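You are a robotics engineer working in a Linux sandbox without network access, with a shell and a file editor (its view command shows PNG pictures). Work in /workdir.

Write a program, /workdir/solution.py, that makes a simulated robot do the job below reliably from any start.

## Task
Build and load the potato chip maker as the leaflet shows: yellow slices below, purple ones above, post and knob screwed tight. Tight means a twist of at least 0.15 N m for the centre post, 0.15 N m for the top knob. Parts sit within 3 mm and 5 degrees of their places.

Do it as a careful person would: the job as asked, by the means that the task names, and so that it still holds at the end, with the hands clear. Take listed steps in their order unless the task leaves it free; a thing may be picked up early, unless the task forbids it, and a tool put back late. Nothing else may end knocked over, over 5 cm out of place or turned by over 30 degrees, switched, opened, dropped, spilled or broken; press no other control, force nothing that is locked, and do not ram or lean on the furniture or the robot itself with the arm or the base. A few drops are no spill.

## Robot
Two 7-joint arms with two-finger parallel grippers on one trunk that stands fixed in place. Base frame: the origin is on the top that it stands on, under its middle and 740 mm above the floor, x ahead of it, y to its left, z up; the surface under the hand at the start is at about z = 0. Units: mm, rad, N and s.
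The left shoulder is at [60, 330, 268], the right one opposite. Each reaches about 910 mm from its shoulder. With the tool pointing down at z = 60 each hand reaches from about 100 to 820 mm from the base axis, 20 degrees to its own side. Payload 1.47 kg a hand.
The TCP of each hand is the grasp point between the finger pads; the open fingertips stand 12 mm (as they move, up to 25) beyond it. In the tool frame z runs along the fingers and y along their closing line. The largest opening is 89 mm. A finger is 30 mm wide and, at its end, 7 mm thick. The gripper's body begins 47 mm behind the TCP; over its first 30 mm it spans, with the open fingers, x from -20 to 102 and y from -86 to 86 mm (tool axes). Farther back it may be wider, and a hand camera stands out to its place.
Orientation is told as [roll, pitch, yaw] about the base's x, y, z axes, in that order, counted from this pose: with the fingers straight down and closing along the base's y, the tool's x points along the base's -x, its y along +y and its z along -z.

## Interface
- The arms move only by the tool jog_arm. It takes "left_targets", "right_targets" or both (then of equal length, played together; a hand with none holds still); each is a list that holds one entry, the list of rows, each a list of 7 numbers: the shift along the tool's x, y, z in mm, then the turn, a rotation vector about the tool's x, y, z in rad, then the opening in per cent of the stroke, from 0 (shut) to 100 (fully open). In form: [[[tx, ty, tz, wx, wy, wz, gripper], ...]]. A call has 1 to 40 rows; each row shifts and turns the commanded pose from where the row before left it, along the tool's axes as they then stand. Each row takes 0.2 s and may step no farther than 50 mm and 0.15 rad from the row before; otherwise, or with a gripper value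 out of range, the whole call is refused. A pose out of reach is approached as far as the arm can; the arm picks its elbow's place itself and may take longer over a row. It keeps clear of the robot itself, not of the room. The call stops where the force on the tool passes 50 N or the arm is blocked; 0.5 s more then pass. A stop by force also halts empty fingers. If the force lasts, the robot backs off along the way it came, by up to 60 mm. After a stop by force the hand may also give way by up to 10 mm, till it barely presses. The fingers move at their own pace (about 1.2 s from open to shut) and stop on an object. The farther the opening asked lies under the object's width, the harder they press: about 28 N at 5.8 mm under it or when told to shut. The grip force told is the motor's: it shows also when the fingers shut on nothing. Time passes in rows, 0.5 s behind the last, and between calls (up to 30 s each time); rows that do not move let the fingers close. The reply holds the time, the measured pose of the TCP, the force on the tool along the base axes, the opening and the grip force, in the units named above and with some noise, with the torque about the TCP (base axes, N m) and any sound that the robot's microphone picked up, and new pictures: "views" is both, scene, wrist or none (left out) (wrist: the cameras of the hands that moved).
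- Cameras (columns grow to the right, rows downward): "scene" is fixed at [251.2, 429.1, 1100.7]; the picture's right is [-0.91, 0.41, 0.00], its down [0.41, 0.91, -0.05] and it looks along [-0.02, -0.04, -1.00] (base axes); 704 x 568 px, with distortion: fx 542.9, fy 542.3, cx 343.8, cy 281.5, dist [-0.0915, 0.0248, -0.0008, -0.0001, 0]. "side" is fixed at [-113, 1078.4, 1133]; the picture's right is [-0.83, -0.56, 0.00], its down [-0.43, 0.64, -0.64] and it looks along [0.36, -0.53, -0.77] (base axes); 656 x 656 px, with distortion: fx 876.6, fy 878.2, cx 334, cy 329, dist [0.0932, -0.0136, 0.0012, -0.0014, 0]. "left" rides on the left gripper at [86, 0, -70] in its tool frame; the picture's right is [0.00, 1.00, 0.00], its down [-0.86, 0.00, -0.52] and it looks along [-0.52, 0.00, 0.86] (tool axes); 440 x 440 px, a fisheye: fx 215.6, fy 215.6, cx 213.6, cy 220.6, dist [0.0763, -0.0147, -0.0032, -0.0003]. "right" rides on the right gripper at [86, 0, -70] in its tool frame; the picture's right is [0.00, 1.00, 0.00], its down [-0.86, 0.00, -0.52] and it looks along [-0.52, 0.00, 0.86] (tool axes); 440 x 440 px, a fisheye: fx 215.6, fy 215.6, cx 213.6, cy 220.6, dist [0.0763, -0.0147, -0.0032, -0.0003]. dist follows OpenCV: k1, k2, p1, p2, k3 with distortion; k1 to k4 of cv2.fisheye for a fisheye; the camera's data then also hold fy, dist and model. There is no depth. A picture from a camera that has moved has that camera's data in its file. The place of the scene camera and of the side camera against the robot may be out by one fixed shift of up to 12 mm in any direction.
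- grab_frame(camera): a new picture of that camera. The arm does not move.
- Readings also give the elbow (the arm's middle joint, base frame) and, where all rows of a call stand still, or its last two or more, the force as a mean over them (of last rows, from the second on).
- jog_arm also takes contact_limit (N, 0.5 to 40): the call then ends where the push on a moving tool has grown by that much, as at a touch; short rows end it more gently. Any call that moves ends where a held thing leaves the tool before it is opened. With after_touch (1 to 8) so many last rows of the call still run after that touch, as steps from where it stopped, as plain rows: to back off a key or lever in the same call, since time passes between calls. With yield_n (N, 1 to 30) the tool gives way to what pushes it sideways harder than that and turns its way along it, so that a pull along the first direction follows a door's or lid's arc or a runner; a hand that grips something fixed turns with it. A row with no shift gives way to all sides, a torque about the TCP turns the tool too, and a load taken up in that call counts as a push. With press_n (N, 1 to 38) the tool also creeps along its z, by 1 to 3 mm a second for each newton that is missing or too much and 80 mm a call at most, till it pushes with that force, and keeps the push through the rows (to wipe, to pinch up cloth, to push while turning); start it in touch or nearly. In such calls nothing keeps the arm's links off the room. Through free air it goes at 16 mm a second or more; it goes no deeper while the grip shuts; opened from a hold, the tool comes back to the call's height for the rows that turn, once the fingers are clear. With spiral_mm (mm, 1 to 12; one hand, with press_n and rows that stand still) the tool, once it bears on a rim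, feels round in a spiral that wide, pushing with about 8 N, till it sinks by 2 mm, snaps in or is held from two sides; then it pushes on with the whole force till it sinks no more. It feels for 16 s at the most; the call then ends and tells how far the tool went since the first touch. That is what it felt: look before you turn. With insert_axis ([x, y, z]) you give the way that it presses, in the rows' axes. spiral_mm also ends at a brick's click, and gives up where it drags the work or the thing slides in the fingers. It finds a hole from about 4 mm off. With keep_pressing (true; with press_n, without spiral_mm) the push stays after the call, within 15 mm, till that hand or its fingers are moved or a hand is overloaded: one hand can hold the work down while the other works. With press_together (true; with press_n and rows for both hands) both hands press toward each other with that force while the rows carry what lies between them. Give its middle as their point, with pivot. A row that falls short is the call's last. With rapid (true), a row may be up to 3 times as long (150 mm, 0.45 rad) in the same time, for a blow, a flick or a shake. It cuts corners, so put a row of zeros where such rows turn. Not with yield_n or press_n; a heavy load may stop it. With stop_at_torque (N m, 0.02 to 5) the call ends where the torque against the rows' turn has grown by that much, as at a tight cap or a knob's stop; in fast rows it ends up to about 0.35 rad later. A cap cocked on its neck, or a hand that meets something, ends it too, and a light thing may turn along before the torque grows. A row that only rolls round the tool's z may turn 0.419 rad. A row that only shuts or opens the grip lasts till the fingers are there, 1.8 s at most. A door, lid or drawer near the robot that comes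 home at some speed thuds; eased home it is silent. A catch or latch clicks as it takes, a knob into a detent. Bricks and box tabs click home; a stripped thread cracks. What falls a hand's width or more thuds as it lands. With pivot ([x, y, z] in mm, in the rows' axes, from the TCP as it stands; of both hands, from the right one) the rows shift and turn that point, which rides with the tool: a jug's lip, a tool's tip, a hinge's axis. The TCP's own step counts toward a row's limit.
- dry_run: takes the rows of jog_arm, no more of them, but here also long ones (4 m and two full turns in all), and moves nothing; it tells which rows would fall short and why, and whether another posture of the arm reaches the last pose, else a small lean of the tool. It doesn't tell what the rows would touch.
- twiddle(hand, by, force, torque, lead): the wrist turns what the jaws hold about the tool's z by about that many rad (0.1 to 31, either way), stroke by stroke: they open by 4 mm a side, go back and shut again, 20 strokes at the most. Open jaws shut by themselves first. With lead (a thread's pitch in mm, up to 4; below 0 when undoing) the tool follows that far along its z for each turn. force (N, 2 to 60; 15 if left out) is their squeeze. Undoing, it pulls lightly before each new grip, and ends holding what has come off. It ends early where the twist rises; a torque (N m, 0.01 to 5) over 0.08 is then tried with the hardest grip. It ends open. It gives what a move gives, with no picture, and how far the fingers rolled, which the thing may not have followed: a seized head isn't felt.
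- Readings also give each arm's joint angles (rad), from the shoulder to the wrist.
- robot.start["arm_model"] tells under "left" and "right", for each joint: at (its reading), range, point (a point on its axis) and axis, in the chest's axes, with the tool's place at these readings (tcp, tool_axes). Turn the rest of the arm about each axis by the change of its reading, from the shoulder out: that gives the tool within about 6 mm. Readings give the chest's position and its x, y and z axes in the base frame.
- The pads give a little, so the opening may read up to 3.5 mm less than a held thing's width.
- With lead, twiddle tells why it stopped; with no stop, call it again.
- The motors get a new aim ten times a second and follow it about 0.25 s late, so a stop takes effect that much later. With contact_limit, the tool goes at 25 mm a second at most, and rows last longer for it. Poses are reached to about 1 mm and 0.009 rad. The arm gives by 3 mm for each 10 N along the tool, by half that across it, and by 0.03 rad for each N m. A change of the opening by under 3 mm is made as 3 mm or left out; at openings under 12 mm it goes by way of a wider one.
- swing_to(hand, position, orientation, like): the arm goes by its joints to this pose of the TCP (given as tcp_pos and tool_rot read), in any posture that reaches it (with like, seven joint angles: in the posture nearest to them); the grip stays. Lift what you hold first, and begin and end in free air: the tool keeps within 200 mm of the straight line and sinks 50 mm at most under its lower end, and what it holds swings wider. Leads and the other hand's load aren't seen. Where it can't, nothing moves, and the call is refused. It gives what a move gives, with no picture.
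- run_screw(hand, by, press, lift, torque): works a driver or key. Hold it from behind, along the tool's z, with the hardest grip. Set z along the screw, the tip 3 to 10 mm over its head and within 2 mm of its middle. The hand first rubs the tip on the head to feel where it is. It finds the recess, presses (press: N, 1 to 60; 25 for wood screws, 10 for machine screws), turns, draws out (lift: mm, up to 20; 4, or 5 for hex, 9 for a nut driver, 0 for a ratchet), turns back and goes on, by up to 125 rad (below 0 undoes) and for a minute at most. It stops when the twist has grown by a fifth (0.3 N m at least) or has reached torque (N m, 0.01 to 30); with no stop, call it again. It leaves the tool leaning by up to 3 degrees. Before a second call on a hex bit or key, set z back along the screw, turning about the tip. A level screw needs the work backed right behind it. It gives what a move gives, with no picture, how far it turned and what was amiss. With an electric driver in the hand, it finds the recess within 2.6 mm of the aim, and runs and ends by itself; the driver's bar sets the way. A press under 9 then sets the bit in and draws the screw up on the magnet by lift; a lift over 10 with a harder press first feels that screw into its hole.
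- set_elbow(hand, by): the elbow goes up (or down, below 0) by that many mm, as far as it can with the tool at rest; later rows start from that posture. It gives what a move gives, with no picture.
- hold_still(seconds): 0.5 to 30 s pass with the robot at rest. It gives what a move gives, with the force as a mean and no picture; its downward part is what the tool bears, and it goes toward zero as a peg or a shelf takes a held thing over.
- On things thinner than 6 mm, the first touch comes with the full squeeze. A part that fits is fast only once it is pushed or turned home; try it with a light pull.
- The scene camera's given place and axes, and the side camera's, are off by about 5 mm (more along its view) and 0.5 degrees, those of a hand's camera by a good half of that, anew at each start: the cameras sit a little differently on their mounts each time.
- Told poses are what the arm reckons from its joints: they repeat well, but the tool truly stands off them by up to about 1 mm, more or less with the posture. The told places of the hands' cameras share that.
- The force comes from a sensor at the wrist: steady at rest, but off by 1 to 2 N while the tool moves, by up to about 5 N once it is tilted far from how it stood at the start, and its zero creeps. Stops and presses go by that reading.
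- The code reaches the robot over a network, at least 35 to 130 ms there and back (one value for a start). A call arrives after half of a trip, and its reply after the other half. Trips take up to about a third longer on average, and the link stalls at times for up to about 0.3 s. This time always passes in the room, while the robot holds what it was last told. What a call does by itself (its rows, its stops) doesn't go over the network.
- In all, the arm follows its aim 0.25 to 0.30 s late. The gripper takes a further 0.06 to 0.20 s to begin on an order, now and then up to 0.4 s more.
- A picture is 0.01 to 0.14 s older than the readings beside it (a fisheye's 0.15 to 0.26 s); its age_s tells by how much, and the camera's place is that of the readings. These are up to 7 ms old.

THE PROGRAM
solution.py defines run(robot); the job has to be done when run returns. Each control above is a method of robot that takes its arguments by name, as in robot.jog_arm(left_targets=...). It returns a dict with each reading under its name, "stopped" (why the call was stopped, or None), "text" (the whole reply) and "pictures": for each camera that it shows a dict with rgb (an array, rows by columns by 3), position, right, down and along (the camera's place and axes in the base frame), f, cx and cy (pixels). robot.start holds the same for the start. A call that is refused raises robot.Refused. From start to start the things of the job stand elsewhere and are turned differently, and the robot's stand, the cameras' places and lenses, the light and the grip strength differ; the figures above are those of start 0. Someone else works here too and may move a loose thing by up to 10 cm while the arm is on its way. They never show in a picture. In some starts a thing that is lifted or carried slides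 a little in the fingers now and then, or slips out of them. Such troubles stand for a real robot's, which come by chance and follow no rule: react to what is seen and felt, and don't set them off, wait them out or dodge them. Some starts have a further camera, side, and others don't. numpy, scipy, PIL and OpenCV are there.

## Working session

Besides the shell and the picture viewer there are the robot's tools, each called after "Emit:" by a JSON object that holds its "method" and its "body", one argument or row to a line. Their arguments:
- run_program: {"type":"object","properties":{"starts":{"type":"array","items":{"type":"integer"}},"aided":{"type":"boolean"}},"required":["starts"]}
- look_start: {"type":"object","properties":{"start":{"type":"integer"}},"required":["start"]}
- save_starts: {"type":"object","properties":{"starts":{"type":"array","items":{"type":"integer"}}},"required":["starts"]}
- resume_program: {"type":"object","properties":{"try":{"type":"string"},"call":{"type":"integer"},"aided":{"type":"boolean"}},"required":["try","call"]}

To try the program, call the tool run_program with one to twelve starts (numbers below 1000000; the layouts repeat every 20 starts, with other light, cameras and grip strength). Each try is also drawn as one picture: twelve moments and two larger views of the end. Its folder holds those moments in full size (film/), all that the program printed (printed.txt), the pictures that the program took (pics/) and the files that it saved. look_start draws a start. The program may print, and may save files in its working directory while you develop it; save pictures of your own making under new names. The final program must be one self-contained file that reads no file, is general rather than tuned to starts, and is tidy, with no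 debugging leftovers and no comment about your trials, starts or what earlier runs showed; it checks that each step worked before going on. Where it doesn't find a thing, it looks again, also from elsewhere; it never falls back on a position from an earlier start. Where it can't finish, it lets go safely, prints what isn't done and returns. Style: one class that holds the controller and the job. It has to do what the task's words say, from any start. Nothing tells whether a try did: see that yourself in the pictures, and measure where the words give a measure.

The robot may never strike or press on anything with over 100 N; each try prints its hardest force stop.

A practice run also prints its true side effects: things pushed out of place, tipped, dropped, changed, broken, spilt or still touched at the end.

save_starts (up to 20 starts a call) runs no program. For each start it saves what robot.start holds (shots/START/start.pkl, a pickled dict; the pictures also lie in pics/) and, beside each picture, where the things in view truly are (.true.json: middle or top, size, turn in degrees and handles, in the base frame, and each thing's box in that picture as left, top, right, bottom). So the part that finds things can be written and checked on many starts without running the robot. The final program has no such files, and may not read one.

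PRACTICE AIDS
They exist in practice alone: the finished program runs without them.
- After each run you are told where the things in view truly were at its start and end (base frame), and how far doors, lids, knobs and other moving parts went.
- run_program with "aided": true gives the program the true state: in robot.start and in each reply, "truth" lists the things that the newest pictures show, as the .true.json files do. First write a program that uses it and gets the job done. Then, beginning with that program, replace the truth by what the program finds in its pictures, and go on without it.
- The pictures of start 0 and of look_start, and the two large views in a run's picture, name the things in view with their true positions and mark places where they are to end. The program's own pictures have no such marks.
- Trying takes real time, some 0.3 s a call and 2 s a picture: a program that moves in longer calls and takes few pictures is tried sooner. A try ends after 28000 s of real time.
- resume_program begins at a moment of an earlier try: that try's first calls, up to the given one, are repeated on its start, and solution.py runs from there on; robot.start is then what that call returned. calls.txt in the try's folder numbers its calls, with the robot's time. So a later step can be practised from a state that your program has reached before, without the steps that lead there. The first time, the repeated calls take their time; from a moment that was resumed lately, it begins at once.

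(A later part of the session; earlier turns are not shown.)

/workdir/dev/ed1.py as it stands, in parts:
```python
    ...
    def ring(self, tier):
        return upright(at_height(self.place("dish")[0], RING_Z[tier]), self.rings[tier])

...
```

Emit:
{"method": "run_program", "body": {
  "starts": [910,911,912,913,914,915,916,917,918,919]
}}

```text
start 910: the program ran to its end; ended at 1097 s after 699 calls; force stops 0; side effects: none; picture: runs/095_start910/film.png
truly, at the start (base frame, mm): drip dish middle [288.0, 358.0, 21.0], turned 31.0 degrees; slotted ring middle [177.0, -52.0, 13.0], turned -92.0 degrees; yellow potato slice middle [165.0, 613.0, 28.0], turned -89.0 degrees; yellow potato slice middle [209.0, 614.0, 28.0], turned -89.0 degrees; yellow potato slice middle [253.0, 615.0, 28.0], turned -89.0 degrees; yellow potato slice middle [297.0, 615.0, 28.0], turned -89.0 degrees; yellow potato slice middle [341.0, 616.0, 28.0], turned -89.0 degrees; yellow potato slice middle [385.0, 617.0, 28.0], turned -89.0 degrees; slotted ring middle [331.0, 32.0, 13.0], turned -92.0 degrees; purple potato slice middle [164.0, 693.0, 28.0], turned -89.0 degrees; purple potato slice middle [208.0, 694.0, 28.0], turned -89.0 degrees; purple potato slice middle [252.0, 695.0, 28.0], turned -89.0 degrees; purple potato slice middle [296.0, 695.0, 28.0], turned -89.0 degrees; purple potato slice middle [340.0, 696.0, 28.0], turned -89.0 degrees; purple potato slice middle [384.0, 697.0, 28.0], turned -89.0 degrees; centre post middle [340.0, -99.0, 49.0], turned 88.0 degrees
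truly, at the end (base frame, mm): drip dish middle [286.0, 359.0, 21.0], turned 31.0 degrees; slotted ring middle [287.0, 360.0, 19.0], turned -82.0 degrees; yellow potato slice middle [328.0, 391.0, 35.0], turned -143.0 degrees; yellow potato slice middle [334.0, 341.0, 35.0], turned 158.0 degrees; yellow potato slice middle [293.0, 309.0, 35.0], turned 97.0 degrees; yellow potato slice middle [281.0, 410.0, 35.0], turned -83.0 degrees; yellow potato slice middle [246.0, 328.0, 35.0], turned -143.0 degrees; yellow potato slice middle [239.0, 380.0, 35.0], turned 157.0 degrees; slotted ring middle [287.0, 359.0, 95.0], turned -21.0 degrees; purple potato slice middle [336.0, 341.0, 111.0], turned -21.0 degrees; purple potato slice middle [327.0, 392.0, 111.0], turned -140.0 degrees; purple potato slice middle [295.0, 309.0, 111.0], turned 98.0 degrees; purple potato slice middle [280.0, 409.0, 111.0], turned -81.0 degrees; purple potato slice middle [249.0, 329.0, 111.0], turned -142.0 degrees; purple potato slice middle [241.0, 377.0, 111.0], turned 158.0 degrees; centre post middle [286.0, 359.0, 72.0], turned 122.0 degrees
The post is tight at 0.31 N m.
Setback: the knob slipped out of the fingers.
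The knob is tight at 0.32 N m.
Setback: the purple slice slipped out of the fingers.
Setback: the right hand does not reach an empty slot.

start 911: the program ran to its end; ended at 1040 s after 673 calls; force stops 0; side effects: none; picture: runs/095_start911/film.png
truly, at the start (base frame, mm): drip dish middle [340.0, 137.0, 21.0], turned 78.0 degrees; slotted ring middle [234.0, -412.0, 13.0], turned -87.0 degrees; yellow potato slice middle [226.0, 325.0, 28.0], turned -88.0 degrees; yellow potato slice middle [270.0, 326.0, 28.0], turned -88.0 degrees; yellow potato slice middle [313.0, 328.0, 28.0], turned -88.0 degrees; yellow potato slice middle [357.0, 329.0, 28.0], turned -88.0 degrees; yellow potato slice middle [401.0, 331.0, 28.0], turned -88.0 degrees; yellow potato slice middle [445.0, 332.0, 28.0], turned -88.0 degrees; slotted ring middle [380.0, -316.0, 13.0], turned -87.0 degrees; purple potato slice middle [223.0, 405.0, 28.0], turned -88.0 degrees; purple potato slice middle [267.0, 406.0, 28.0], turned -88.0 degrees; purple potato slice middle [311.0, 407.0, 28.0], turned -88.0 degrees; purple potato slice middle [355.0, 409.0, 28.0], turned -88.0 degrees; purple potato slice middle [399.0, 410.0, 28.0], turned -88.0 degrees; purple potato slice middle [443.0, 412.0, 28.0], turned -88.0 degrees; centre post middle [401.0, -445.0, 49.0], turned 93.0 degrees
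truly, at the end (base frame, mm): drip dish middle [340.0, 139.0, 21.0], turned 78.0 degrees; slotted ring middle [341.0, 139.0, 19.0], turned -5.0 degrees; yellow potato slice middle [391.0, 134.0, 35.0], turned 175.0 degrees; yellow potato slice middle [363.0, 92.0, 35.0], turned -65.0 degrees; yellow potato slice middle [312.0, 97.0, 35.0], turned 55.0 degrees; yellow potato slice middle [369.0, 180.0, 35.0], turned 55.0 degrees; yellow potato slice middle [319.0, 186.0, 35.0], turned -64.0 degrees; yellow potato slice middle [291.0, 144.0, 35.0], turned -5.0 degrees; slotted ring middle [341.0, 139.0, 95.0], turned -65.0 degrees; purple potato slice middle [389.0, 135.0, 111.0], turned 175.0 degrees; purple potato slice middle [362.0, 93.0, 111.0], turned 116.0 degrees; purple potato slice middle [370.0, 180.0, 111.0], turned -125.0 degrees; purple potato slice middle [312.0, 97.0, 111.0], turned 55.0 degrees; purple potato slice middle [320.0, 183.0, 111.0], turned 116.0 degrees; purple potato slice middle [293.0, 143.0, 111.0], turned 175.0 degrees; centre post middle [340.0, 139.0, 72.0], turned 173.0 degrees
Setback: the ring slipped out of the fingers.
Setback: the yellow slice slipped out of the fingers.
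The post is tight at 0.29 N m.
The knob is tight at 0.31 N m.

start 912: the program ran to its end; ended at 852 s after 534 calls; force stops 0; side effects: none; picture: runs/095_start912/film.png
truly, at the start (base frame, mm): drip dish middle [328.0, 284.0, 21.0], turned 170.0 degrees; slotted ring middle [267.0, -201.0, 13.0], turned -97.0 degrees; yellow potato slice middle [232.0, 568.0, 28.0], turned -96.0 degrees; yellow potato slice middle [276.0, 563.0, 28.0], turned -96.0 degrees; yellow potato slice middle [320.0, 559.0, 28.0], turned -96.0 degrees; yellow potato slice middle [364.0, 554.0, 28.0], turned -96.0 degrees; yellow potato slice middle [407.0, 550.0, 28.0], turned -96.0 degrees; yellow potato slice middle [451.0, 546.0, 28.0], turned -96.0 degrees; slotted ring middle [426.0, -129.0, 13.0], turned -97.0 degrees; purple potato slice middle [240.0, 647.0, 28.0], turned -96.0 degrees; purple potato slice middle [284.0, 643.0, 28.0], turned -96.0 degrees; purple potato slice middle [328.0, 638.0, 28.0], turned -96.0 degrees; purple potato slice middle [372.0, 634.0, 28.0], turned -96.0 degrees; purple potato slice middle [415.0, 630.0, 28.0], turned -96.0 degrees; purple potato slice middle [459.0, 625.0, 28.0], turned -96.0 degrees; centre post middle [426.0, -260.0, 49.0], turned 83.0 degrees
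truly, at the end (base frame, mm): drip dish middle [328.0, 283.0, 21.0], turned 170.0 degrees; slotted ring middle [328.0, 283.0, 95.0], turned -38.0 degrees; yellow potato slice middle [367.0, 251.0, 35.0], turned 141.0 degrees; yellow potato slice middle [377.0, 301.0, 35.0], turned -160.0 degrees; yellow potato slice middle [320.0, 233.0, 35.0], turned 80.0 degrees; yellow potato slice middle [337.0, 333.0, 35.0], turned -100.0 degrees; yellow potato slice middle [282.0, 267.0, 35.0], turned -159.0 degrees; yellow potato slice middle [291.0, 315.0, 35.0], turned 140.0 degrees; slotted ring middle [329.0, 283.0, 19.0], turned -40.0 degrees; purple potato slice middle [369.0, 252.0, 111.0], turned 142.0 degrees; purple potato slice middle [376.0, 302.0, 111.0], turned -158.0 degrees; purple potato slice middle [322.0, 233.0, 111.0], turned 82.0 degrees; purple potato slice middle [336.0, 334.0, 111.0], turned -98.0 degrees; purple potato slice middle [283.0, 265.0, 111.0], turned -159.0 degrees; purple potato slice middle [290.0, 314.0, 111.0], turned 142.0 degrees; centre post middle [328.0, 283.0, 72.0], turned 133.0 degrees
The post is tight at 0.35 N m.
The knob is tight at 0.33 N m.

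start 913: the program ran to its end; ended at 933 s after 594 calls; force stops 0; side effects: none; picture: runs/095_start913/film.png
truly, at the start (base frame, mm): drip dish middle [332.0, 117.0, 21.0], turned -17.0 degrees; slotted ring middle [226.0, -305.0, 13.0], turned -91.0 degrees; yellow potato slice middle [230.0, 373.0, 28.0], turned -75.0 degrees; yellow potato slice middle [273.0, 384.0, 28.0], turned -75.0 degrees; yellow potato slice middle [315.0, 395.0, 28.0], turned -75.0 degrees; yellow potato slice middle [358.0, 407.0, 28.0], turned -75.0 degrees; yellow potato slice middle [400.0, 418.0, 28.0], turned -75.0 degrees; yellow potato slice middle [443.0, 429.0, 28.0], turned -75.0 degrees; slotted ring middle [378.0, -218.0, 13.0], turned -91.0 degrees; purple potato slice middle [210.0, 450.0, 28.0], turned -75.0 degrees; purple potato slice middle [252.0, 461.0, 28.0], turned -75.0 degrees; purple potato slice middle [295.0, 473.0, 28.0], turned -75.0 degrees; purple potato slice middle [337.0, 484.0, 28.0], turned -75.0 degrees; purple potato slice middle [380.0, 495.0, 28.0], turned -75.0 degrees; purple potato slice middle [422.0, 507.0, 28.0], turned -75.0 degrees; centre post middle [390.0, -348.0, 49.0], turned 89.0 degrees
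truly, at the end (base frame, mm): drip dish middle [331.0, 115.0, 21.0], turned -19.0 degrees; slotted ring middle [331.0, 115.0, 19.0], turned -68.0 degrees; yellow potato slice middle [349.0, 68.0, 35.0], turned 111.0 degrees; yellow potato slice middle [379.0, 108.0, 35.0], turned -9.0 degrees; yellow potato slice middle [301.0, 76.0, 35.0], turned -128.0 degrees; yellow potato slice middle [360.0, 155.0, 35.0], turned 53.0 degrees; yellow potato slice middle [281.0, 122.0, 35.0], turned -9.0 degrees; yellow potato slice middle [312.0, 162.0, 35.0], turned -68.0 degrees; slotted ring middle [331.0, 116.0, 95.0], turned -6.0 degrees; purple potato slice middle [350.0, 72.0, 111.0], turned 114.0 degrees; purple potato slice middle [381.0, 111.0, 111.0], turned 174.0 degrees; purple potato slice middle [301.0, 76.0, 111.0], turned 54.0 degrees; purple potato slice middle [361.0, 158.0, 111.0], turned -126.0 degrees; purple potato slice middle [282.0, 121.0, 111.0], turned 173.0 degrees; purple potato slice middle [311.0, 161.0, 111.0], turned 114.0 degrees; centre post middle [331.0, 115.0, 72.0], turned 138.0 degrees
The post is tight at 0.41 N m.
Setback: the fingers missed the ring.
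The knob is tight at 0.33 N m.

start 914: the program ran to its end; ended at 929 s after 583 calls; force stops 0; side effects: none; picture: runs/095_start914/film.png
truly, at the start (base frame, mm): drip dish middle [328.0, 3.0, 21.0], turned -93.0 degrees; slotted ring middle [236.0, -413.0, 13.0], turned -90.0 degrees; yellow potato slice middle [240.0, 294.0, 28.0], turned -85.0 degrees; yellow potato slice middle [284.0, 298.0, 28.0], turned -85.0 degrees; yellow potato slice middle [328.0, 302.0, 28.0], turned -85.0 degrees; yellow potato slice middle [372.0, 306.0, 28.0], turned -85.0 degrees; yellow potato slice middle [416.0, 310.0, 28.0], turned -85.0 degrees; yellow potato slice middle [459.0, 314.0, 28.0], turned -85.0 degrees; slotted ring middle [385.0, -322.0, 13.0], turned -90.0 degrees; purple potato slice middle [233.0, 374.0, 28.0], turned -85.0 degrees; purple potato slice middle [277.0, 378.0, 28.0], turned -85.0 degrees; purple potato slice middle [321.0, 382.0, 28.0], turned -85.0 degrees; purple potato slice middle [365.0, 386.0, 28.0], turned -85.0 degrees; purple potato slice middle [408.0, 390.0, 28.0], turned -85.0 degrees; purple potato slice middle [452.0, 394.0, 28.0], turned -85.0 degrees; centre post middle [401.0, -452.0, 49.0], turned 90.0 degrees
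truly, at the end (base frame, mm): drip dish middle [329.0, 3.0, 21.0], turned -93.0 degrees; slotted ring middle [329.0, 4.0, 19.0], turned -21.0 degrees; yellow potato slice middle [376.0, -14.0, 35.0], turned -20.0 degrees; yellow potato slice middle [337.0, -45.0, 35.0], turned -81.0 degrees; yellow potato slice middle [366.0, 34.0, 35.0], turned 39.0 degrees; yellow potato slice middle [291.0, -27.0, 35.0], turned -141.0 degrees; yellow potato slice middle [283.0, 22.0, 35.0], turned -21.0 degrees; yellow potato slice middle [321.0, 53.0, 35.0], turned -81.0 degrees; slotted ring middle [330.0, 3.0, 95.0], turned -21.0 degrees; purple potato slice middle [375.0, -15.0, 111.0], turned -21.0 degrees; purple potato slice middle [337.0, -48.0, 111.0], turned 99.0 degrees; purple potato slice middle [369.0, 34.0, 111.0], turned -141.0 degrees; purple potato slice middle [289.0, -29.0, 111.0], turned 39.0 degrees; purple potato slice middle [323.0, 51.0, 111.0], turned 99.0 degrees; purple potato slice middle [285.0, 21.0, 111.0], turned 158.0 degrees; top knob middle [329.0, 3.0, 118.0], turned 103.0 degrees
The post is tight at 0.35 N m.
The knob is tight at 0.36 N m.

start 915: the program ran to its end; ended at 857 s after 578 calls; force stops 0; side effects: none; picture: runs/095_start915/film.png
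truly, at the start (base frame, mm): drip dish middle [348.0, 321.0, 21.0], turned -76.0 degrees; slotted ring middle [248.0, -60.0, 13.0], turned -92.0 degrees; yellow potato slice middle [235.0, 613.0, 28.0], turned -97.0 degrees; yellow potato slice middle [278.0, 607.0, 28.0], turned -97.0 degrees; yellow potato slice middle [322.0, 602.0, 28.0], turned -97.0 degrees; yellow potato slice middle [366.0, 597.0, 28.0], turned -97.0 degrees; yellow potato slice middle [409.0, 592.0, 28.0], turned -97.0 degrees; yellow potato slice middle [453.0, 587.0, 28.0], turned -97.0 degrees; slotted ring middle [402.0, 25.0, 13.0], turned -92.0 degrees; purple potato slice middle [244.0, 692.0, 28.0], turned -97.0 degrees; purple potato slice middle [288.0, 687.0, 28.0], turned -97.0 degrees; purple potato slice middle [331.0, 682.0, 28.0], turned -97.0 degrees; purple potato slice middle [375.0, 676.0, 28.0], turned -97.0 degrees; purple potato slice middle [419.0, 671.0, 28.0], turned -97.0 degrees; purple potato slice middle [462.0, 666.0, 28.0], turned -97.0 degrees; centre post middle [412.0, -106.0, 49.0], turned 88.0 degrees
truly, at the end (base frame, mm): drip dish middle [348.0, 320.0, 21.0], turned -76.0 degrees; slotted ring middle [349.0, 321.0, 19.0], turned -30.0 degrees; yellow potato slice middle [393.0, 296.0, 35.0], turned 150.0 degrees; yellow potato slice middle [392.0, 347.0, 35.0], turned -150.0 degrees; yellow potato slice middle [348.0, 271.0, 35.0], turned 90.0 degrees; yellow potato slice middle [348.0, 372.0, 35.0], turned -90.0 degrees; yellow potato slice middle [307.0, 297.0, 35.0], turned -150.0 degrees; yellow potato slice middle [307.0, 345.0, 35.0], turned 150.0 degrees; slotted ring middle [348.0, 321.0, 95.0], turned -30.0 degrees; purple potato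 slice middle [393.0, 295.0, 111.0], turned 150.0 degrees; purple potato slice middle [392.0, 346.0, 111.0], turned -150.0 degrees; purple potato slice middle [349.0, 270.0, 111.0], turned 90.0 degrees; purple potato slice middle [348.0, 371.0, 111.0], turned -90.0 degrees; purple potato slice middle [305.0, 296.0, 111.0], turned -150.0 degrees; purple potato slice middle [306.0, 345.0, 111.0], turned 150.0 degrees; centre post middle [348.0, 320.0, 72.0], turned 137.0 degrees
The post is tight at 0.30 N m.
The knob is tight at 0.35 N m.

start 916: the program ran to its end; ended at 850 s after 544 calls; force stops 0; side effects: none; picture: runs/095_start916/film.png
truly, at the start (base frame, mm): drip dish middle [286.0, 307.0, 21.0], turned -11.0 degrees; slotted ring middle [167.0, -130.0, 13.0], turned -88.0 degrees; yellow potato slice middle [179.0, 522.0, 28.0], turned -81.0 degrees; yellow potato slice middle [222.0, 529.0, 28.0], turned -81.0 degrees; yellow potato slice middle [266.0, 536.0, 28.0], turned -81.0 degrees; yellow potato slice middle [309.0, 543.0, 28.0], turned -81.0 degrees; yellow potato slice middle [353.0, 550.0, 28.0], turned -81.0 degrees; yellow potato slice middle [396.0, 557.0, 28.0], turned -81.0 degrees; slotted ring middle [315.0, -36.0, 13.0], turned -88.0 degrees; purple potato slice middle [166.0, 601.0, 28.0], turned -81.0 degrees; purple potato slice middle [210.0, 608.0, 28.0], turned -81.0 degrees; purple potato slice middle [253.0, 615.0, 28.0], turned -81.0 degrees; purple potato slice middle [297.0, 622.0, 28.0], turned -81.0 degrees; purple potato slice middle [340.0, 629.0, 28.0], turned -81.0 degrees; purple potato slice middle [383.0, 636.0, 28.0], turned -81.0 degrees; centre post middle [334.0, -165.0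, 49.0], turned 92.0 degrees
truly, at the end (base frame, mm): drip dish middle [285.0, 306.0, 21.0], turned -10.0 degrees; slotted ring middle [286.0, 306.0, 95.0], turned -93.0 degrees; yellow potato slice middle [329.0, 278.0, 35.0], turned 146.0 degrees; yellow potato slice middle [332.0, 329.0, 35.0], turned -155.0 degrees; yellow potato slice middle [283.0, 256.0, 35.0], turned 86.0 degrees; yellow potato slice middle [290.0, 358.0, 35.0], turned -95.0 degrees; yellow potato slice middle [239.0, 285.0, 35.0], turned -154.0 degrees; yellow potato slice middle [244.0, 337.0, 35.0], turned 146.0 degrees; slotted ring middle [286.0, 307.0, 19.0], turned -34.0 degrees; purple potato slice middle [330.0, 278.0, 111.0], turned 147.0 degrees; purple potato slice middle [331.0, 329.0, 111.0], turned -153.0 degrees; purple potato slice middle [284.0, 255.0, 111.0], turned 87.0 degrees; purple potato slice middle [289.0, 356.0, 111.0], turned -93.0 degrees; purple potato slice middle [241.0, 284.0, 111.0], turned -153.0 degrees; purple potato slice middle [246.0, 332.0, 111.0], turned 147.0 degrees; centre post middle [285.0, 306.0, 72.0], turned 142.0 degrees
The post is tight at 0.44 N m.
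The knob is tight at 0.33 N m.
Setback: the purple slice slipped out of the fingers.

start 917: the program ran to its end; ended at 879 s after 574 calls; force stops 0; side effects: none; picture: runs/095_start917/film.png
truly, at the start (base frame, mm): drip dish middle [362.0, -145.0, 21.0], turned -93.0 degrees; slotted ring middle [225.0, -593.0, 13.0], turned -83.0 degrees; yellow potato slice middle [232.0, 170.0, 28.0], turned -99.0 degrees; yellow potato slice middle [276.0, 163.0, 28.0], turned -99.0 degrees; yellow potato slice middle [319.0, 156.0, 28.0], turned -99.0 degrees; yellow potato slice middle [363.0, 149.0, 28.0], turned -99.0 degrees; yellow potato slice middle [406.0, 142.0, 28.0], turned -99.0 degrees; yellow potato slice middle [450.0, 135.0, 28.0], turned -99.0 degrees; slotted ring middle [363.0, -486.0, 13.0], turned -83.0 degrees; purple potato slice middle [245.0, 249.0, 28.0], turned -99.0 degrees; purple potato slice middle [289.0, 242.0, 28.0], turned -99.0 degrees; purple potato slice middle [332.0, 235.0, 28.0], turned -99.0 degrees; purple potato slice middle [375.0, 228.0, 28.0], turned -99.0 degrees; purple potato slice middle [419.0, 221.0, 28.0], turned -99.0 degrees; purple potato slice middle [462.0, 214.0, 28.0], turned -99.0 degrees; centre post middle [393.0, -613.0, 49.0], turned 97.0 degrees
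truly, at the end (base frame, mm): drip dish middle [360.0, -147.0, 21.0], turned -92.0 degrees; slotted ring middle [361.0, -147.0, 19.0], turned -26.0 degrees; yellow potato slice middle [405.0, -168.0, 35.0], turned -26.0 degrees; yellow potato slice middle [365.0, -195.0, 35.0], turned -86.0 degrees; yellow potato slice middle [401.0, -120.0, 35.0], turned 34.0 degrees; yellow potato slice middle [319.0, -175.0, 35.0], turned 34.0 degrees; yellow potato slice middle [316.0, -124.0, 35.0], turned -26.0 degrees; yellow potato slice middle [359.0, -97.0, 35.0], turned -86.0 degrees; slotted ring middle [361.0, -148.0, 95.0], turned -26.0 degrees; purple potato slice middle [365.0, -200.0, 111.0], turned -86.0 degrees; purple potato slice middle [405.0, -169.0, 111.0], turned -27.0 degrees; purple potato slice middle [319.0, -176.0, 111.0], turned 34.0 degrees; purple potato slice middle [402.0, -121.0, 111.0], turned 33.0 degrees; purple potato slice middle [315.0, -125.0, 111.0], turned -26.0 degrees; purple potato slice middle [358.0, -97.0, 111.0], turned -86.0 degrees; centre post middle [360.0, -147.0, 72.0], turned 146.0 degrees
The post is tight at 0.33 N m.
The knob is tight at 0.34 N m.

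start 918: the program ran to its end; ended at 925 s after 569 calls; force stops 0; side effects: none; picture: runs/095_start918/film.png
truly, at the start (base frame, mm): drip dish middle [343.0, 99.0, 21.0], turned 169.0 degrees; slotted ring middle [255.0, -406.0, 13.0], turned -92.0 degrees; yellow potato slice middle [244.0, 330.0, 28.0], turned -86.0 degrees; yellow potato slice middle [288.0, 333.0, 28.0], turned -86.0 degrees; yellow potato slice middle [332.0, 337.0, 28.0], turned -86.0 degrees; yellow potato slice middle [376.0, 340.0, 28.0], turned -86.0 degrees; yellow potato slice middle [419.0, 343.0, 28.0], turned -86.0 degrees; yellow potato slice middle [463.0, 347.0, 28.0], turned -86.0 degrees; slotted ring middle [407.0, -321.0, 13.0], turned -92.0 degrees; purple potato slice middle [238.0, 410.0, 28.0], turned -86.0 degrees; purple potato slice middle [282.0, 413.0, 28.0], turned -86.0 degrees; purple potato slice middle [326.0, 416.0, 28.0], turned -86.0 degrees; purple potato slice middle [370.0, 420.0, 28.0], turned -86.0 degrees; purple potato slice middle [413.0, 423.0, 28.0], turned -86.0 degrees; purple potato slice middle [457.0, 426.0, 28.0], turned -86.0 degrees; centre post middle [418.0, -451.0, 49.0], turned 88.0 degrees
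truly, at the end (base frame, mm): drip dish middle [342.0, 98.0, 21.0], turned 170.0 degrees; slotted ring middle [341.0, 97.0, 19.0], turned -9.0 degrees; yellow potato slice middle [391.0, 90.0, 35.0], turned 170.0 degrees; yellow potato slice middle [360.0, 52.0, 35.0], turned -69.0 degrees; yellow potato slice middle [372.0, 136.0, 35.0], turned 51.0 degrees; yellow potato slice middle [312.0, 59.0, 35.0], turned -129.0 degrees; yellow potato slice middle [291.0, 106.0, 35.0], turned -9.0 degrees; yellow potato slice middle [323.0, 146.0, 35.0], turned -69.0 degrees; slotted ring middle [342.0, 98.0, 95.0], turned -8.0 degrees; purple potato slice middle [361.0, 53.0, 111.0], turned 112.0 degrees; purple potato slice middle [391.0, 90.0, 111.0], turned 170.0 degrees; purple potato slice middle [312.0, 58.0, 111.0], turned 51.0 degrees; purple potato slice middle [373.0, 137.0, 111.0], turned -128.0 degrees; purple potato slice middle [293.0, 104.0, 111.0], turned 172.0 degrees; purple potato slice middle [323.0, 143.0, 111.0], turned 112.0 degrees; centre post middle [342.0, 98.0, 72.0], turned 169.0 degrees
The post is tight at 0.32 N m.
The knob is tight at 0.29 N m.

start 919: the program ran to its end; ended at 825 s after 530 calls; force stops 0; side effects: none; picture: runs/095_start919/film.png
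truly, at the start (base frame, mm): drip dish middle [324.0, 249.0, 21.0], turned 168.0 degrees; slotted ring middle [233.0, -208.0, 13.0], turned -94.0 degrees; yellow potato slice middle [232.0, 548.0, 28.0], turned -84.0 degrees; yellow potato slice middle [275.0, 553.0, 28.0], turned -84.0 degrees; yellow potato slice middle [319.0, 557.0, 28.0], turned -84.0 degrees; yellow potato slice middle [363.0, 562.0, 28.0], turned -84.0 degrees; yellow potato slice middle [407.0, 566.0, 28.0], turned -84.0 degrees; yellow potato slice middle [450.0, 571.0, 28.0], turned -84.0 degrees; slotted ring middle [390.0, -129.0, 13.0], turned -94.0 degrees; purple potato slice middle [223.0, 628.0, 28.0], turned -84.0 degrees; purple potato slice middle [267.0, 632.0, 28.0], turned -84.0 degrees; purple potato slice middle [311.0, 637.0, 28.0], turned -84.0 degrees; purple potato slice middle [355.0, 641.0, 28.0], turned -84.0 degrees; purple potato slice middle [399.0, 646.0, 28.0], turned -84.0 degrees; purple potato slice middle [442.0, 650.0, 28.0], turned -84.0 degrees; centre post middle [395.0, -260.0, 49.0], turned 86.0 degrees
truly, at the end (base frame, mm): drip dish middle [323.0, 249.0, 21.0], turned 168.0 degrees; slotted ring middle [322.0, 249.0, 95.0], turned -42.0 degrees; yellow potato slice middle [359.0, 213.0, 35.0], turned 135.0 degrees; yellow potato slice middle [373.0, 262.0, 35.0], turned -165.0 degrees; yellow potato slice middle [311.0, 199.0, 35.0], turned 75.0 degrees; yellow potato slice middle [333.0, 299.0, 35.0], turned -106.0 degrees; yellow potato slice middle [277.0, 236.0, 35.0], turned -165.0 degrees; yellow potato slice middle [287.0, 281.0, 35.0], turned 137.0 degrees; slotted ring middle [323.0, 249.0, 19.0], turned -45.0 degrees; purple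 potato slice middle [361.0, 214.0, 111.0], turned 138.0 degrees; purple potato slice middle [371.0, 264.0, 111.0], turned -162.0 degrees; purple potato slice middle [312.0, 200.0, 111.0], turned 78.0 degrees; purple potato slice middle [334.0, 299.0, 111.0], turned -102.0 degrees; purple potato slice middle [276.0, 234.0, 111.0], turned -162.0 degrees; purple potato slice middle [286.0, 282.0, 111.0], turned 138.0 degrees; centre post middle [323.0, 249.0, 72.0], turned 107.0 degrees
The post is tight at 0.47 N m.
The knob is tight at 0.30 N m.
```

```bash
cd /workdir && cat > dev/m910.py <<'EOF'
import numpy as np, cv2, glob
D={
910:((286,359),(287,360,-82),[(328,391,-143),(334,341,158),(293,309,97),(281,410,-83),(246,328,-143),(239,380,157)],(287,359,-21),[(336,341,-21),(327,392,-140),(295,309,98),(280,409,-81),(249,329,-142),(241,377,158)]),
911:((340,139),(341,139,-5),[(391,134,175),(363,92,-65),(312,97,55),(369,180,55),(319,186,-64),(291,144,-5)],(341,139,-65),[(389,135,175),(362,93,116),(370,180,-125),(312,97,55),(320,183,116),(293,143,175)]),
912:((328,283),(329,283,-40),[(367,251,141),(377,301,-160),(320,233,80),(337,333,-100),(282,267,-159),(291,315,140)],(328,283,-38),[(369,252,142),(376,302,-158),(322,233,82),(336,334,-98),(283,265,-159),(290,314,142)]),
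913:((331,115),(331,115,-68),[(349,68,111),(379,108,-9),(301,76,-128),(360,155,53),(281,122,-9),(312,162,-68)],(331,116,-6),[(350,72,114),(381,111,174),(301,76,54),(361,158,-126),(282,121,173),(311,161,114)]),
914:((329,3),(329,4,-21),[(376,-14,-20),(337,-45,-81),(366,34,39),(291,-27,-141),(283,22,-21),(321,53,-81)],(330,3,-21),[(375,-15,-21),(337,-48,99),(369,34,-141),(289,-29,39),(323,51,99),(285,21,158)]),
915:((348,320),(349,321,-30),[(393,296,150),(392,347,-150),(348,271,90),(348,372,-90),(307,297,-150),(307,345,150)],(348,321,-30),[(393,295,150),(392,346,-150),(349,270,90),(348,371,-90),(305,296,-150),(306,345,150)]),
916:((285,306),(286,307,-34),[(329,278,146),(332,329,-155),(283,256,86),(290,358,-95),(239,285,-154),(244,337,146)],(286,306,-93),[(330,278,147),(331,329,-153),(284,255,87),(289,356,-93),(241,284,-153),(246,332,147)]),
917:((360,-147),(361,-147,-26),[(405,-168,-26),(365,-195,-86),(401,-120,34),(319,-175,34),(316,-124,-26),(359,-97,-86)],(361,-148,-26),[(365,-200,-86),(405,-169,-27),(319,-176,34),(402,-121,33),(315,-125,-26),(358,-97,-86)]),
918:((342,98),(341,97,-9),[(391,90,170),(360,52,-69),(372,136,51),(312,59,-129),(291,106,-9),(323,146,-69)],(342,98,-8),[(361,53,112),(391,90,170),(312,58,51),(373,137,-128),(293,104,172),(323,143,112)]),
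919:((323,249),(323,249,-45),[(359,213,135),(373,262,-165),(311,199,75),(333,299,-106),(277,236,-165),(287,281,137)],(322,249,-42),[(361,214,138),(371,264,-162),(312,200,78),(334,299,-102),(276,234,-162),(286,282,138)]),
}
w=lambda a,p:(a+p/2)%p-p/2
for s,(dish,lo,ye,up,pu) in D.items():
    out=[]
    for ring,sl in((lo,ye),(up,pu)):
        a=np.radians(ring[2]+60*np.arange(6)); slots=np.array(ring[:2])+50*np.c_[np.cos(a),np.sin(a)]
        d=np.linalg.norm(np.array(sl)[:,None,:2]-slots,axis=2)
        out+=[f"slots {len(set(d.argmin(1)))} off {d.min(1).max():.1f} mm {max(abs(w(x[2]-ring[2],60)) for x in sl):.0f} deg ring {np.hypot(ring[0]-dish[0],ring[1]-dish[1]):.1f}"]
    print(s,' | '.join(out),'| skew',w(up[2]-lo[2],60))
ims=[]
for r in sorted(glob.glob('runs/093_start*')+glob.glob('runs/095_start*')):
    im=cv2.imread(r+'/film.png')[400:600,996:1244]
    im=cv2.resize(im[30:170,44:204],None,fx=2,fy=2,interpolation=cv2.INTER_CUBIC); cv2.putText(im,r[-3:],(4,18),0,.6,(0,255,255),2); ims.append(im)
cv2.imwrite('dev/ends_v6.png',np.vstack([np.hstack(ims[i:i+5]) for i in range(0,20,5)]))
EOF
python3 dev/m910.py; cmp solution.py dev/final_v6.py && cmp solution.py runs/095_start919/solution.py && echo same; grep -nE "open\(|pickle|truth|imwrite|np\.load|TODO|debug|start [0-9]|trial" solution.py; sed -n 1,45p solution.py
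```

```text
910 slots 6 off 2.1 mm 1 deg ring 1.4 | slots 6 off 2.3 mm 1 deg ring 1.0 | skew 1.0
911 slots 6 off 1.9 mm 1 deg ring 1.0 | slots 6 off 1.8 mm 1 deg ring 1.0 | skew 0.0
912 slots 6 off 1.4 mm 1 deg ring 1.0 | slots 6 off 1.8 mm 1 deg ring 0.0 | skew 2.0
913 slots 6 off 1.9 mm 1 deg ring 0.0 | slots 6 off 2.1 mm 1 deg ring 1.0 | skew 2.0
914 slots 6 off 2.4 mm 1 deg ring 1.0 | slots 6 off 2.2 mm 1 deg ring 1.0 | skew 0.0
915 slots 6 off 1.6 mm 0 deg ring 1.4 | slots 6 off 2.0 mm 0 deg ring 1.0 | skew 0.0
916 slots 6 off 2.1 mm 1 deg ring 1.4 | slots 6 off 2.3 mm 0 deg ring 1.0 | skew 1.0
917 slots 6 off 1.9 mm 0 deg ring 1.0 | slots 6 off 2.2 mm 1 deg ring 1.4 | skew 0.0
918 slots 6 off 2.6 mm 1 deg ring 1.4 | slots 6 off 1.4 mm 2 deg ring 0.0 | skew 1.0
919 slots 6 off 3.4 mm 2 deg ring 0.0 | slots 6 off 2.4 mm 0 deg ring 1.0 | skew 3.0
same
"""Builds and loads the potato chip maker in the order of its leaflet.

Ring onto the dish's stud, six yellow slices, centre post, second ring, knob, six
purple slices. Things are located by fitting their outlines to the hand cameras'
pictures, and each camera is calibrated on the fingers that it sees. A pose is a
pair (position, rotation matrix) in the base frame. Units: mm, rad, N and N m.
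"""
import itertools
from collections import Counter, namedtuple
from contextlib import suppress
from functools import partial
from types import SimpleNamespace

import cv2
import numpy as np
from scipy.spatial.transform import Rotation

# The parts. Heights count from a part's foot; a slice's pose is that of its middle.
DISH_R, DISH_RIM, DISH_FLOOR = 95.0, 19.7, 10.0
STUD_R, STUD_H = 4.0, 31.0
RING_R, PLATE_H, HUB_R, HUB_H, BORE_R = 76.0, 3.0, 15.0, 18.0, 4.5
SLOT_AT, SLOT_H, DRAIN_AT, DRAIN_R = 50.0, 16.0, 55.0, 3.8
POST_R, POST_H, KNOB_R, KNOB_H = 13.3, 58.0, 13.8, 27.0
SLICE_R, SLICE_T = 22.0, 3.0
RACK_HALF, RACK_H, RACK_SLICE_Z = (78.7, 133.0), 18.5, 28.0
COLOURS = ("yellow", "purple")
SIXTH = np.pi / 3

# The robot.
HANDS = ("left", "right")
OTHER = {"left": "right", "right": "left"}
SHOULDER = {"left": np.array([60.0, 330.0, 268.0]), "right": np.array([60.0, -330.0, 268.0])}
STROKE, FINGER_HALF = 88.8, 15.0
PADS = np.array([0.0, 0.0, 15.0])
CAMERA = np.array([100.0, 0.0, -70.0])
PALM = [(x, y, -60) for x in (-20, 40, 102) for y in (-86, 0, 86)]
UP = np.array([0.0, 0.0, 1.0])
DOWN = np.diag([-1.0, 1.0, -1.0])
ROLL = np.eye(6)[5]


def name_of(kind):
    return kind + " slice" * (kind in COLOURS)
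```

View /workdir/dev/ends_v6.png

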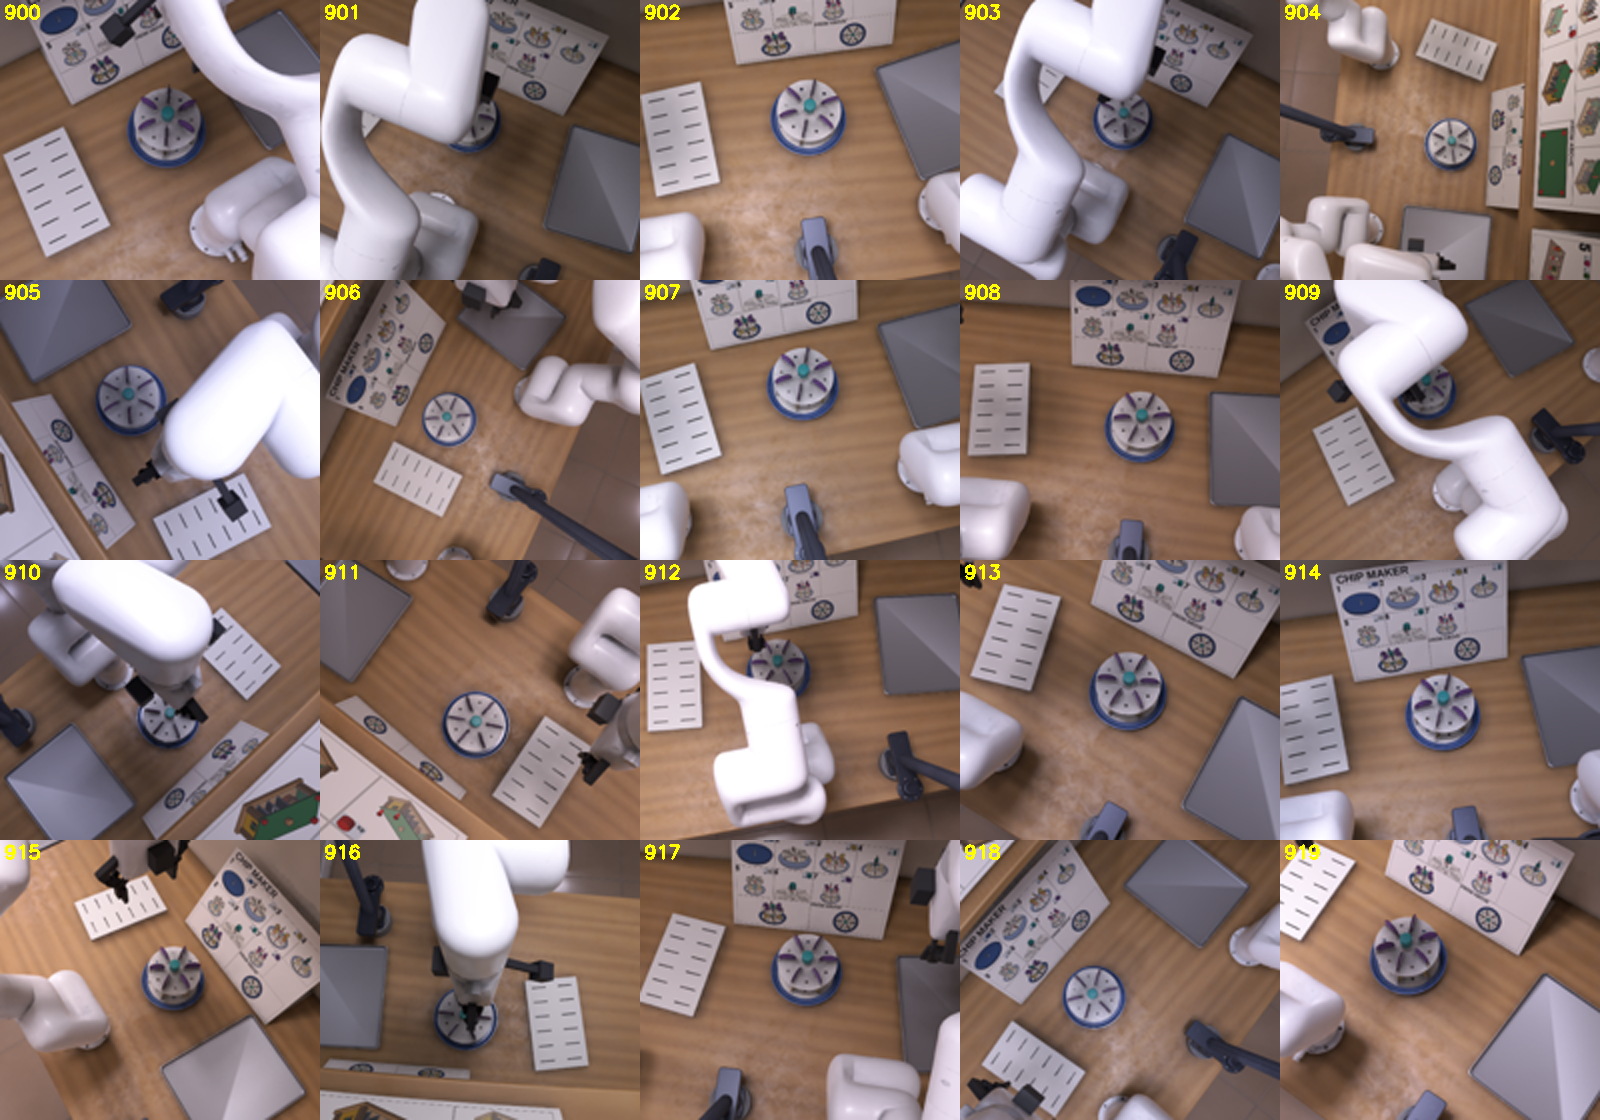

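```bash
cd /workdir; cat >> dev/m910.py <<'EOF'
print('tangential / radial offsets')
for s,(dish,lo,ye,up,pu) in D.items():
    out=[]
    for ring,sl in((lo,ye),(up,pu)):
        a=np.radians(ring[2]+60*np.arange(6)); u=np.c_[np.cos(a),np.sin(a)]; slots=np.array(ring[:2])+50*u
        d=np.array(sl)[:,None,:2]-slots; k=np.linalg.norm(d,axis=2).argmin(1); o=d[np.arange(6),k]
        out+=[' '.join(f"{np.cross(u[k[i]],o[i]):+.1f}/{u[k[i]]@o[i]:+.1f}" for i in range(6))]
    print(s,'  |  '.join(out))
EOF
python3 dev/m910.py 2>/dev/null| tail -11; ls runs/095_start919/pics | wc -l; ls runs/095_start919/pics | grep png | tr '\n' ' '; ls shots | head -3; f=$(ls shots/*/pics/*true.json shots/*/*true.json 2>/dev/null | head -1); echo $f; head -c 900 $f; echo; cat dev/lib.py | head -60; cat dev/mk.sh; cat dev/p4_dev.py | head -80
```

```text
tangential / radial offsets
910 -0.8/+1.4 -0.0/+0.7 -1.2/+1.3 -1.0/+0.3 -0.0/+2.0 -0.6/+2.0  |  +0.8/+2.2 +0.5/+1.9 +0.1/+0.6 -0.9/+0.5 -0.6/-1.6 -0.3/-0.6
911 -0.6/+0.2 +0.1/+1.9 +0.3/+1.0 +0.6/-0.4 +0.1/+1.9 -0.6/+0.2  |  +0.2/-1.8 -0.4/+0.6 -0.2/+0.2 +0.3/+1.0 +0.4/-1.2 +0.2/-1.8
912 -0.1/-0.3 +0.5/+1.3 -0.2/+0.8 +0.8/+0.6 -1.0/-0.4 -0.1/-0.3  |  +0.8/+1.4 -0.4/+1.6 +1.0/+0.3 -0.8/+1.6 -0.2/-1.5 -1.0/-1.0
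913 -0.9/+0.3 -0.3/-1.5 +0.4/-0.8 +1.8/-0.6 +0.0/+0.5 +0.0/+0.7  |  -0.5/-2.1 +0.3/+0.2 -0.8/-0.0 +0.4/+1.6 +0.1/-0.7 -0.0/-0.8
914 +0.0/+0.3 +0.2/-0.4 +0.0/-2.4 +0.2/-1.0 -0.3/-0.6 +0.2/-0.4  |  -0.7/-1.5 -1.1/+1.5 -0.5/-0.2 -0.9/+2.0 -0.6/-1.5 -0.7/-1.5
915 +0.3/+0.6 +1.0/+0.2 -1.0/+0.0 +1.0/+1.0 -0.2/-1.6 +0.2/-1.6  |  -0.0/+2.0 -0.3/+0.6 +1.0/+1.0 +0.0/+0.0 +0.2/-0.3 +0.2/-1.6
916 +0.0/+1.9 -0.4/+1.0 +0.6/+1.1 -0.4/+1.2 -0.8/+1.9 -1.4/+1.6  |  +0.5/+2.2 +0.1/+0.5 +0.7/+1.0 -0.4/+0.1 -0.8/+0.1 -0.0/-2.3
917 +0.4/-1.2 +0.6/-1.8 +0.0/-1.7 -0.3/+0.5 -0.9/+0.5 -1.5/+0.0  |  +0.4/+2.2 +0.4/-1.2 -0.3/+0.5 -0.5/-0.9 -0.5/+1.4 -0.6/+1.1
918 +0.9/+0.5 +1.6/-1.2 +0.5/-0.2 +1.4/-2.2 -1.1/+0.8 -0.8/+2.2  |  +0.8/-1.2 -1.1/-0.4 +1.0/-0.0 -0.4/-0.2 +0.9/-0.6 +0.8/-1.2
919 -0.0/+0.9 -0.4/+1.7 +1.3/+1.4 +3.3/+0.9 +0.7/-2.2 +2.8/-1.9  |  +0.1/+2.4 -0.9/+1.2 +0.4/+0.0 -1.3/+1.4 +0.1/-1.6 -0.4/-1.2
128
000_left.png 000_right.png 000_scene.png 000_side.png 001_left.png 002_right.png 009_left.png 013_left.png 026_left.png 033_left.png 044_left.png 045_left.png 049_left.png 051_left.png 055_left.png 066_left.png 078_left.png 090_left.png 100_left.png 113_left.png 122_left.png 133_left.png 143_left.png 152_left.png 161_left.png 173_left.png 182_left.png 186_left.png 189_left.png 194_left.png 203_left.png 209_left.png 222_left.png 226_left.png 228_left.png 283_left.png 287_left.png 292_left.png 303_left.png 310_left.png 321_left.png 324_left.png 329_left.png 337_left.png 344_left.png 352_left.png 355_left.png 357_left.png 456_left.png 459_left.png 461_left.png 465_left.png 476_left.png 484_left.png 493_left.png 504_left.png 512_left.png 521_left.png 532_left.png 541_left.png 551_left.png 562_left.png 573_left.png 580_left.png 0
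1
10
shots/0/pics/000_left.true.json
{"time_s": 0.0, "things": [{"name": "drip dish", "centre": [322.0, 311.0, 21.0], "size": [190.0, 190.0, 41.0], "yaw": 58.0, "tilt": 0, "foot_top_z": [0.0, 41.0], "box": [35, 222, 94, 278]}, {"name": "slotted ring", "centre": [239.0, -54.0, 13.0], "size": [152.0, 152.0, 18.0], "yaw": -89.0, "tilt": 0, "foot_top_z": [4.0, 22.0], "box": [-26, 208, -4, 242]}, {"name": "yellow potato slice", "centre": [214.0, 578.0, 28.0], "size": [44.0, 3.0, 44.0], "yaw": -93.0, "tilt": 5, "foot_top_z": [4.0, 52.0], "box": [132, 217, 152, 227]}, {"name": "yellow potato slice", "centre": [258.0, 576.0, 28.0], "size": [44.0, 3.0, 44.0], "yaw": -93.0, "tilt": 5, "foot_top_z": [4.0, 52.0], "box": [135, 232, 155, 243]}, {"name": "yellow potato slice", "centre": [302.0, 574.0, 28.0], "size": [44.0, 3.0, 44.0], "yaw": -93.0, "tilt": 5, "foot_top_z": [4.0, 52.0], "box": [138, 248, 156, 258]}, {"name": "yellow potato
import pickle,json,glob,time
exec(open('/workdir/dev/p1_head.py').read()+open('/workdir/dev/p2_vis.py').read())
CAM0 = (np.array([86.0, 0.0, -70.0]),
          Rotation.from_matrix([[0, -0.8557, -0.5174], [1, 0, 0], [0, -0.5174, 0.8557]]).as_matrix())
np.set_printoptions(suppress=True,precision=2,linewidth=220)
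def calib(pic):
    told=told_pose(pic); tool=compose(told,invert(CAM0)); f=fit_fingers(make_view(pic,told),tool)
    return compose(invert(f.pose),told),f.match
def hview(pic,mount,width):
    tool=compose(told_pose(pic),invert(CAM0)); v=make_view(pic,compose(tool,mount)); hide_hand(v,tool,width); v.tool=tool; return v
def pk(f):
    d=pickle.load(open(f,'rb')); h,p=list(d['pictures'].items())[0]; return p,d['last'].get(h+'_width'),d
def truth(s):
    T={}
    for f in glob.glob(f'/workdir/shots/{s}/pics/*.true.json'):
        for t in json.load(open(f))['things']: T[(t['name'],tuple(t['centre']))]=t
    return list(T.values())
def draw(v,items,sc=2):
    im=v.rgb.copy(); im[v.free==0]*=0.6; im=cv2.resize(im.astype(np.uint8),None,fx=sc,fy=sc,interpolation=cv2.INTER_CUBIC)
    for ol,pose in items:
        for P,T,t in ol(apply(invert(pose),v.pose[0])):
            if len(P):
                for u in project(v,apply(pose,P)): cv2.circle(im,tuple(np.round((u+.5)*sc-.5).astype(int).tolist()),1,(255,0,0),-1)
    return im[...,::-1]
def tile(ims,cols,name):
    ims=list(ims)
    while len(ims)%cols: ims.append(ims[0]*0)
    cv2.imwrite(f'/workdir/v/{name}.png',np.vstack([np.hstack(ims[i:i+cols]) for i in range(0,len(ims),cols)]))
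def load(run,n):
    d=pickle.load(open(f'/workdir/runs/{run}/c{n:03d}.pkl','rb'))
    for p in d['pictures'].values(): p['rgb']=cv2.imdecode(p['rgb'],1)
    return d
def toolof(d,h): return np.array(d[h+'_tcp_pos'],float),Rotation.from_euler('xyz',d[h+'_tool_rot']).as_matrix()@DOWN
_m={}
def rview(run,n):
    d=load(run,n); h=list(d['pictures'])[0]
    if (run,h) not in _m:
        for f in sorted(glob.glob(f'/workdir/runs/{run}/c*.pkl')):
            c=load(run,int(f[-7:-4]))
            if h in c['pictures']: break
        p=c['pictures'][h]; told=told_pose(p); _m[run,h]=compose(invert(fit_fingers(make_view(p,told),toolof(c,h)).pose),told)
    t=toolof(d,h); v=make_view(d['pictures'][h],compose(t,_m[run,h])); hide_hand(v,t,d[h+'_width']); v.tool=t; v.d=d; v.hand=h
    return v
def tr(v,name): return [t for t in v.d['truth'] if name in t['name']]
def crop(v,point,items,r=35,sc=7):
    u=project(v,point); im=draw(v,items,sc); im=cv2.copyMakeBorder(im,*[r*sc+2000]*4,0); x,y=np.clip((u*sc).astype(int),-2000,5000)+2000
    return im[y:y+2*r*sc,x:x+2*r*sc]
#!/bin/sh
cd /workdir/dev; cat p1_head.py p2_vis.py p3_job.py p4_dev.py $1 > ../solution.py; python3 -m py_compile ../solution.py


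# ---- development wrapper (not part of the final program)
import pickle, time, traceback, json
class Spy:
    def __init__(s, robot):
        s.r = robot; s.start = robot.start; s.Refused = robot.Refused; s.n = 0; s.f = open('log.txt', 'w', buffering=1); s.t = 0; s.npic = 0; s.watch = None; s.tr = {}
    def __getattr__(s, name):
        def call(**k):
            s.n += 1
            try: d = getattr(s.r, name)(**k)
            except s.Refused as e:
                print(f'[{s.n}] REFUSED', name, e, file=s.f); raise
            s.t = d.get('time', s.t)
            extra = {a: b for a, b in d.items() if not a.startswith(('left', 'right', 'chest', 'stopped ', 'stops so', 'head')) and a not in ('text', 'pictures', 'time', 'truth', 'taken') and b}
            if extra: print(f'[{s.n} {s.t}]   {name}', str(extra).replace('''; the commanded pose now lies on the row's line, as far along as the tool got''', '')[:300], file=s.f)
            if d.get('pictures'):
                e = dict(d); e['pictures'] = {c: dict(p, rgb=cv2.imencode('.png', p['rgb'])[1]) for c, p in d['pictures'].items()}
                pickle.dump(e, open(f'c{s.n:03d}.pkl', 'wb'))
                for t in d.get('truth') or []:
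                    key = (t['name'], tuple(t['centre']), t.get('yaw'))
                    if False:
                        s.tr[key] = 1; print('      truth', t['name'], t['centre'], t.get('yaw'), t.get('tilt'), file=s.f)
            if s.watch: s.watch(s, name, k, d)
            return d
        return call
def run(robot):
    spy = Spy(robot); np.set_printoptions(suppress=True, precision=2, linewidth=250)
    def log(self, *w):
        if str(w[0]) in ('STEP','slice down'): pickle.dump({k: v for k, v in self.__dict__.items() if k not in ('robot', 'state') and not callable(v)}, open(f's{spy.n:03d}.pkl', 'wb'))
        print(f'[{spy.n} {spy.t}]', *[round(x, 2) if isinstance(x, float) else x for x in w], file=spy.f)
    ChipMaker.log = log
    job = ChipMaker(spy)
    if 'dev_hook' in globals(): dev_hook(job)
    try: job.run()
    except Exception: traceback.print_exc(file=spy.f); print('CRASH', traceback.format_exc()[-300:])
    print('cpu', round(time.process_time()), file=spy.f)
```

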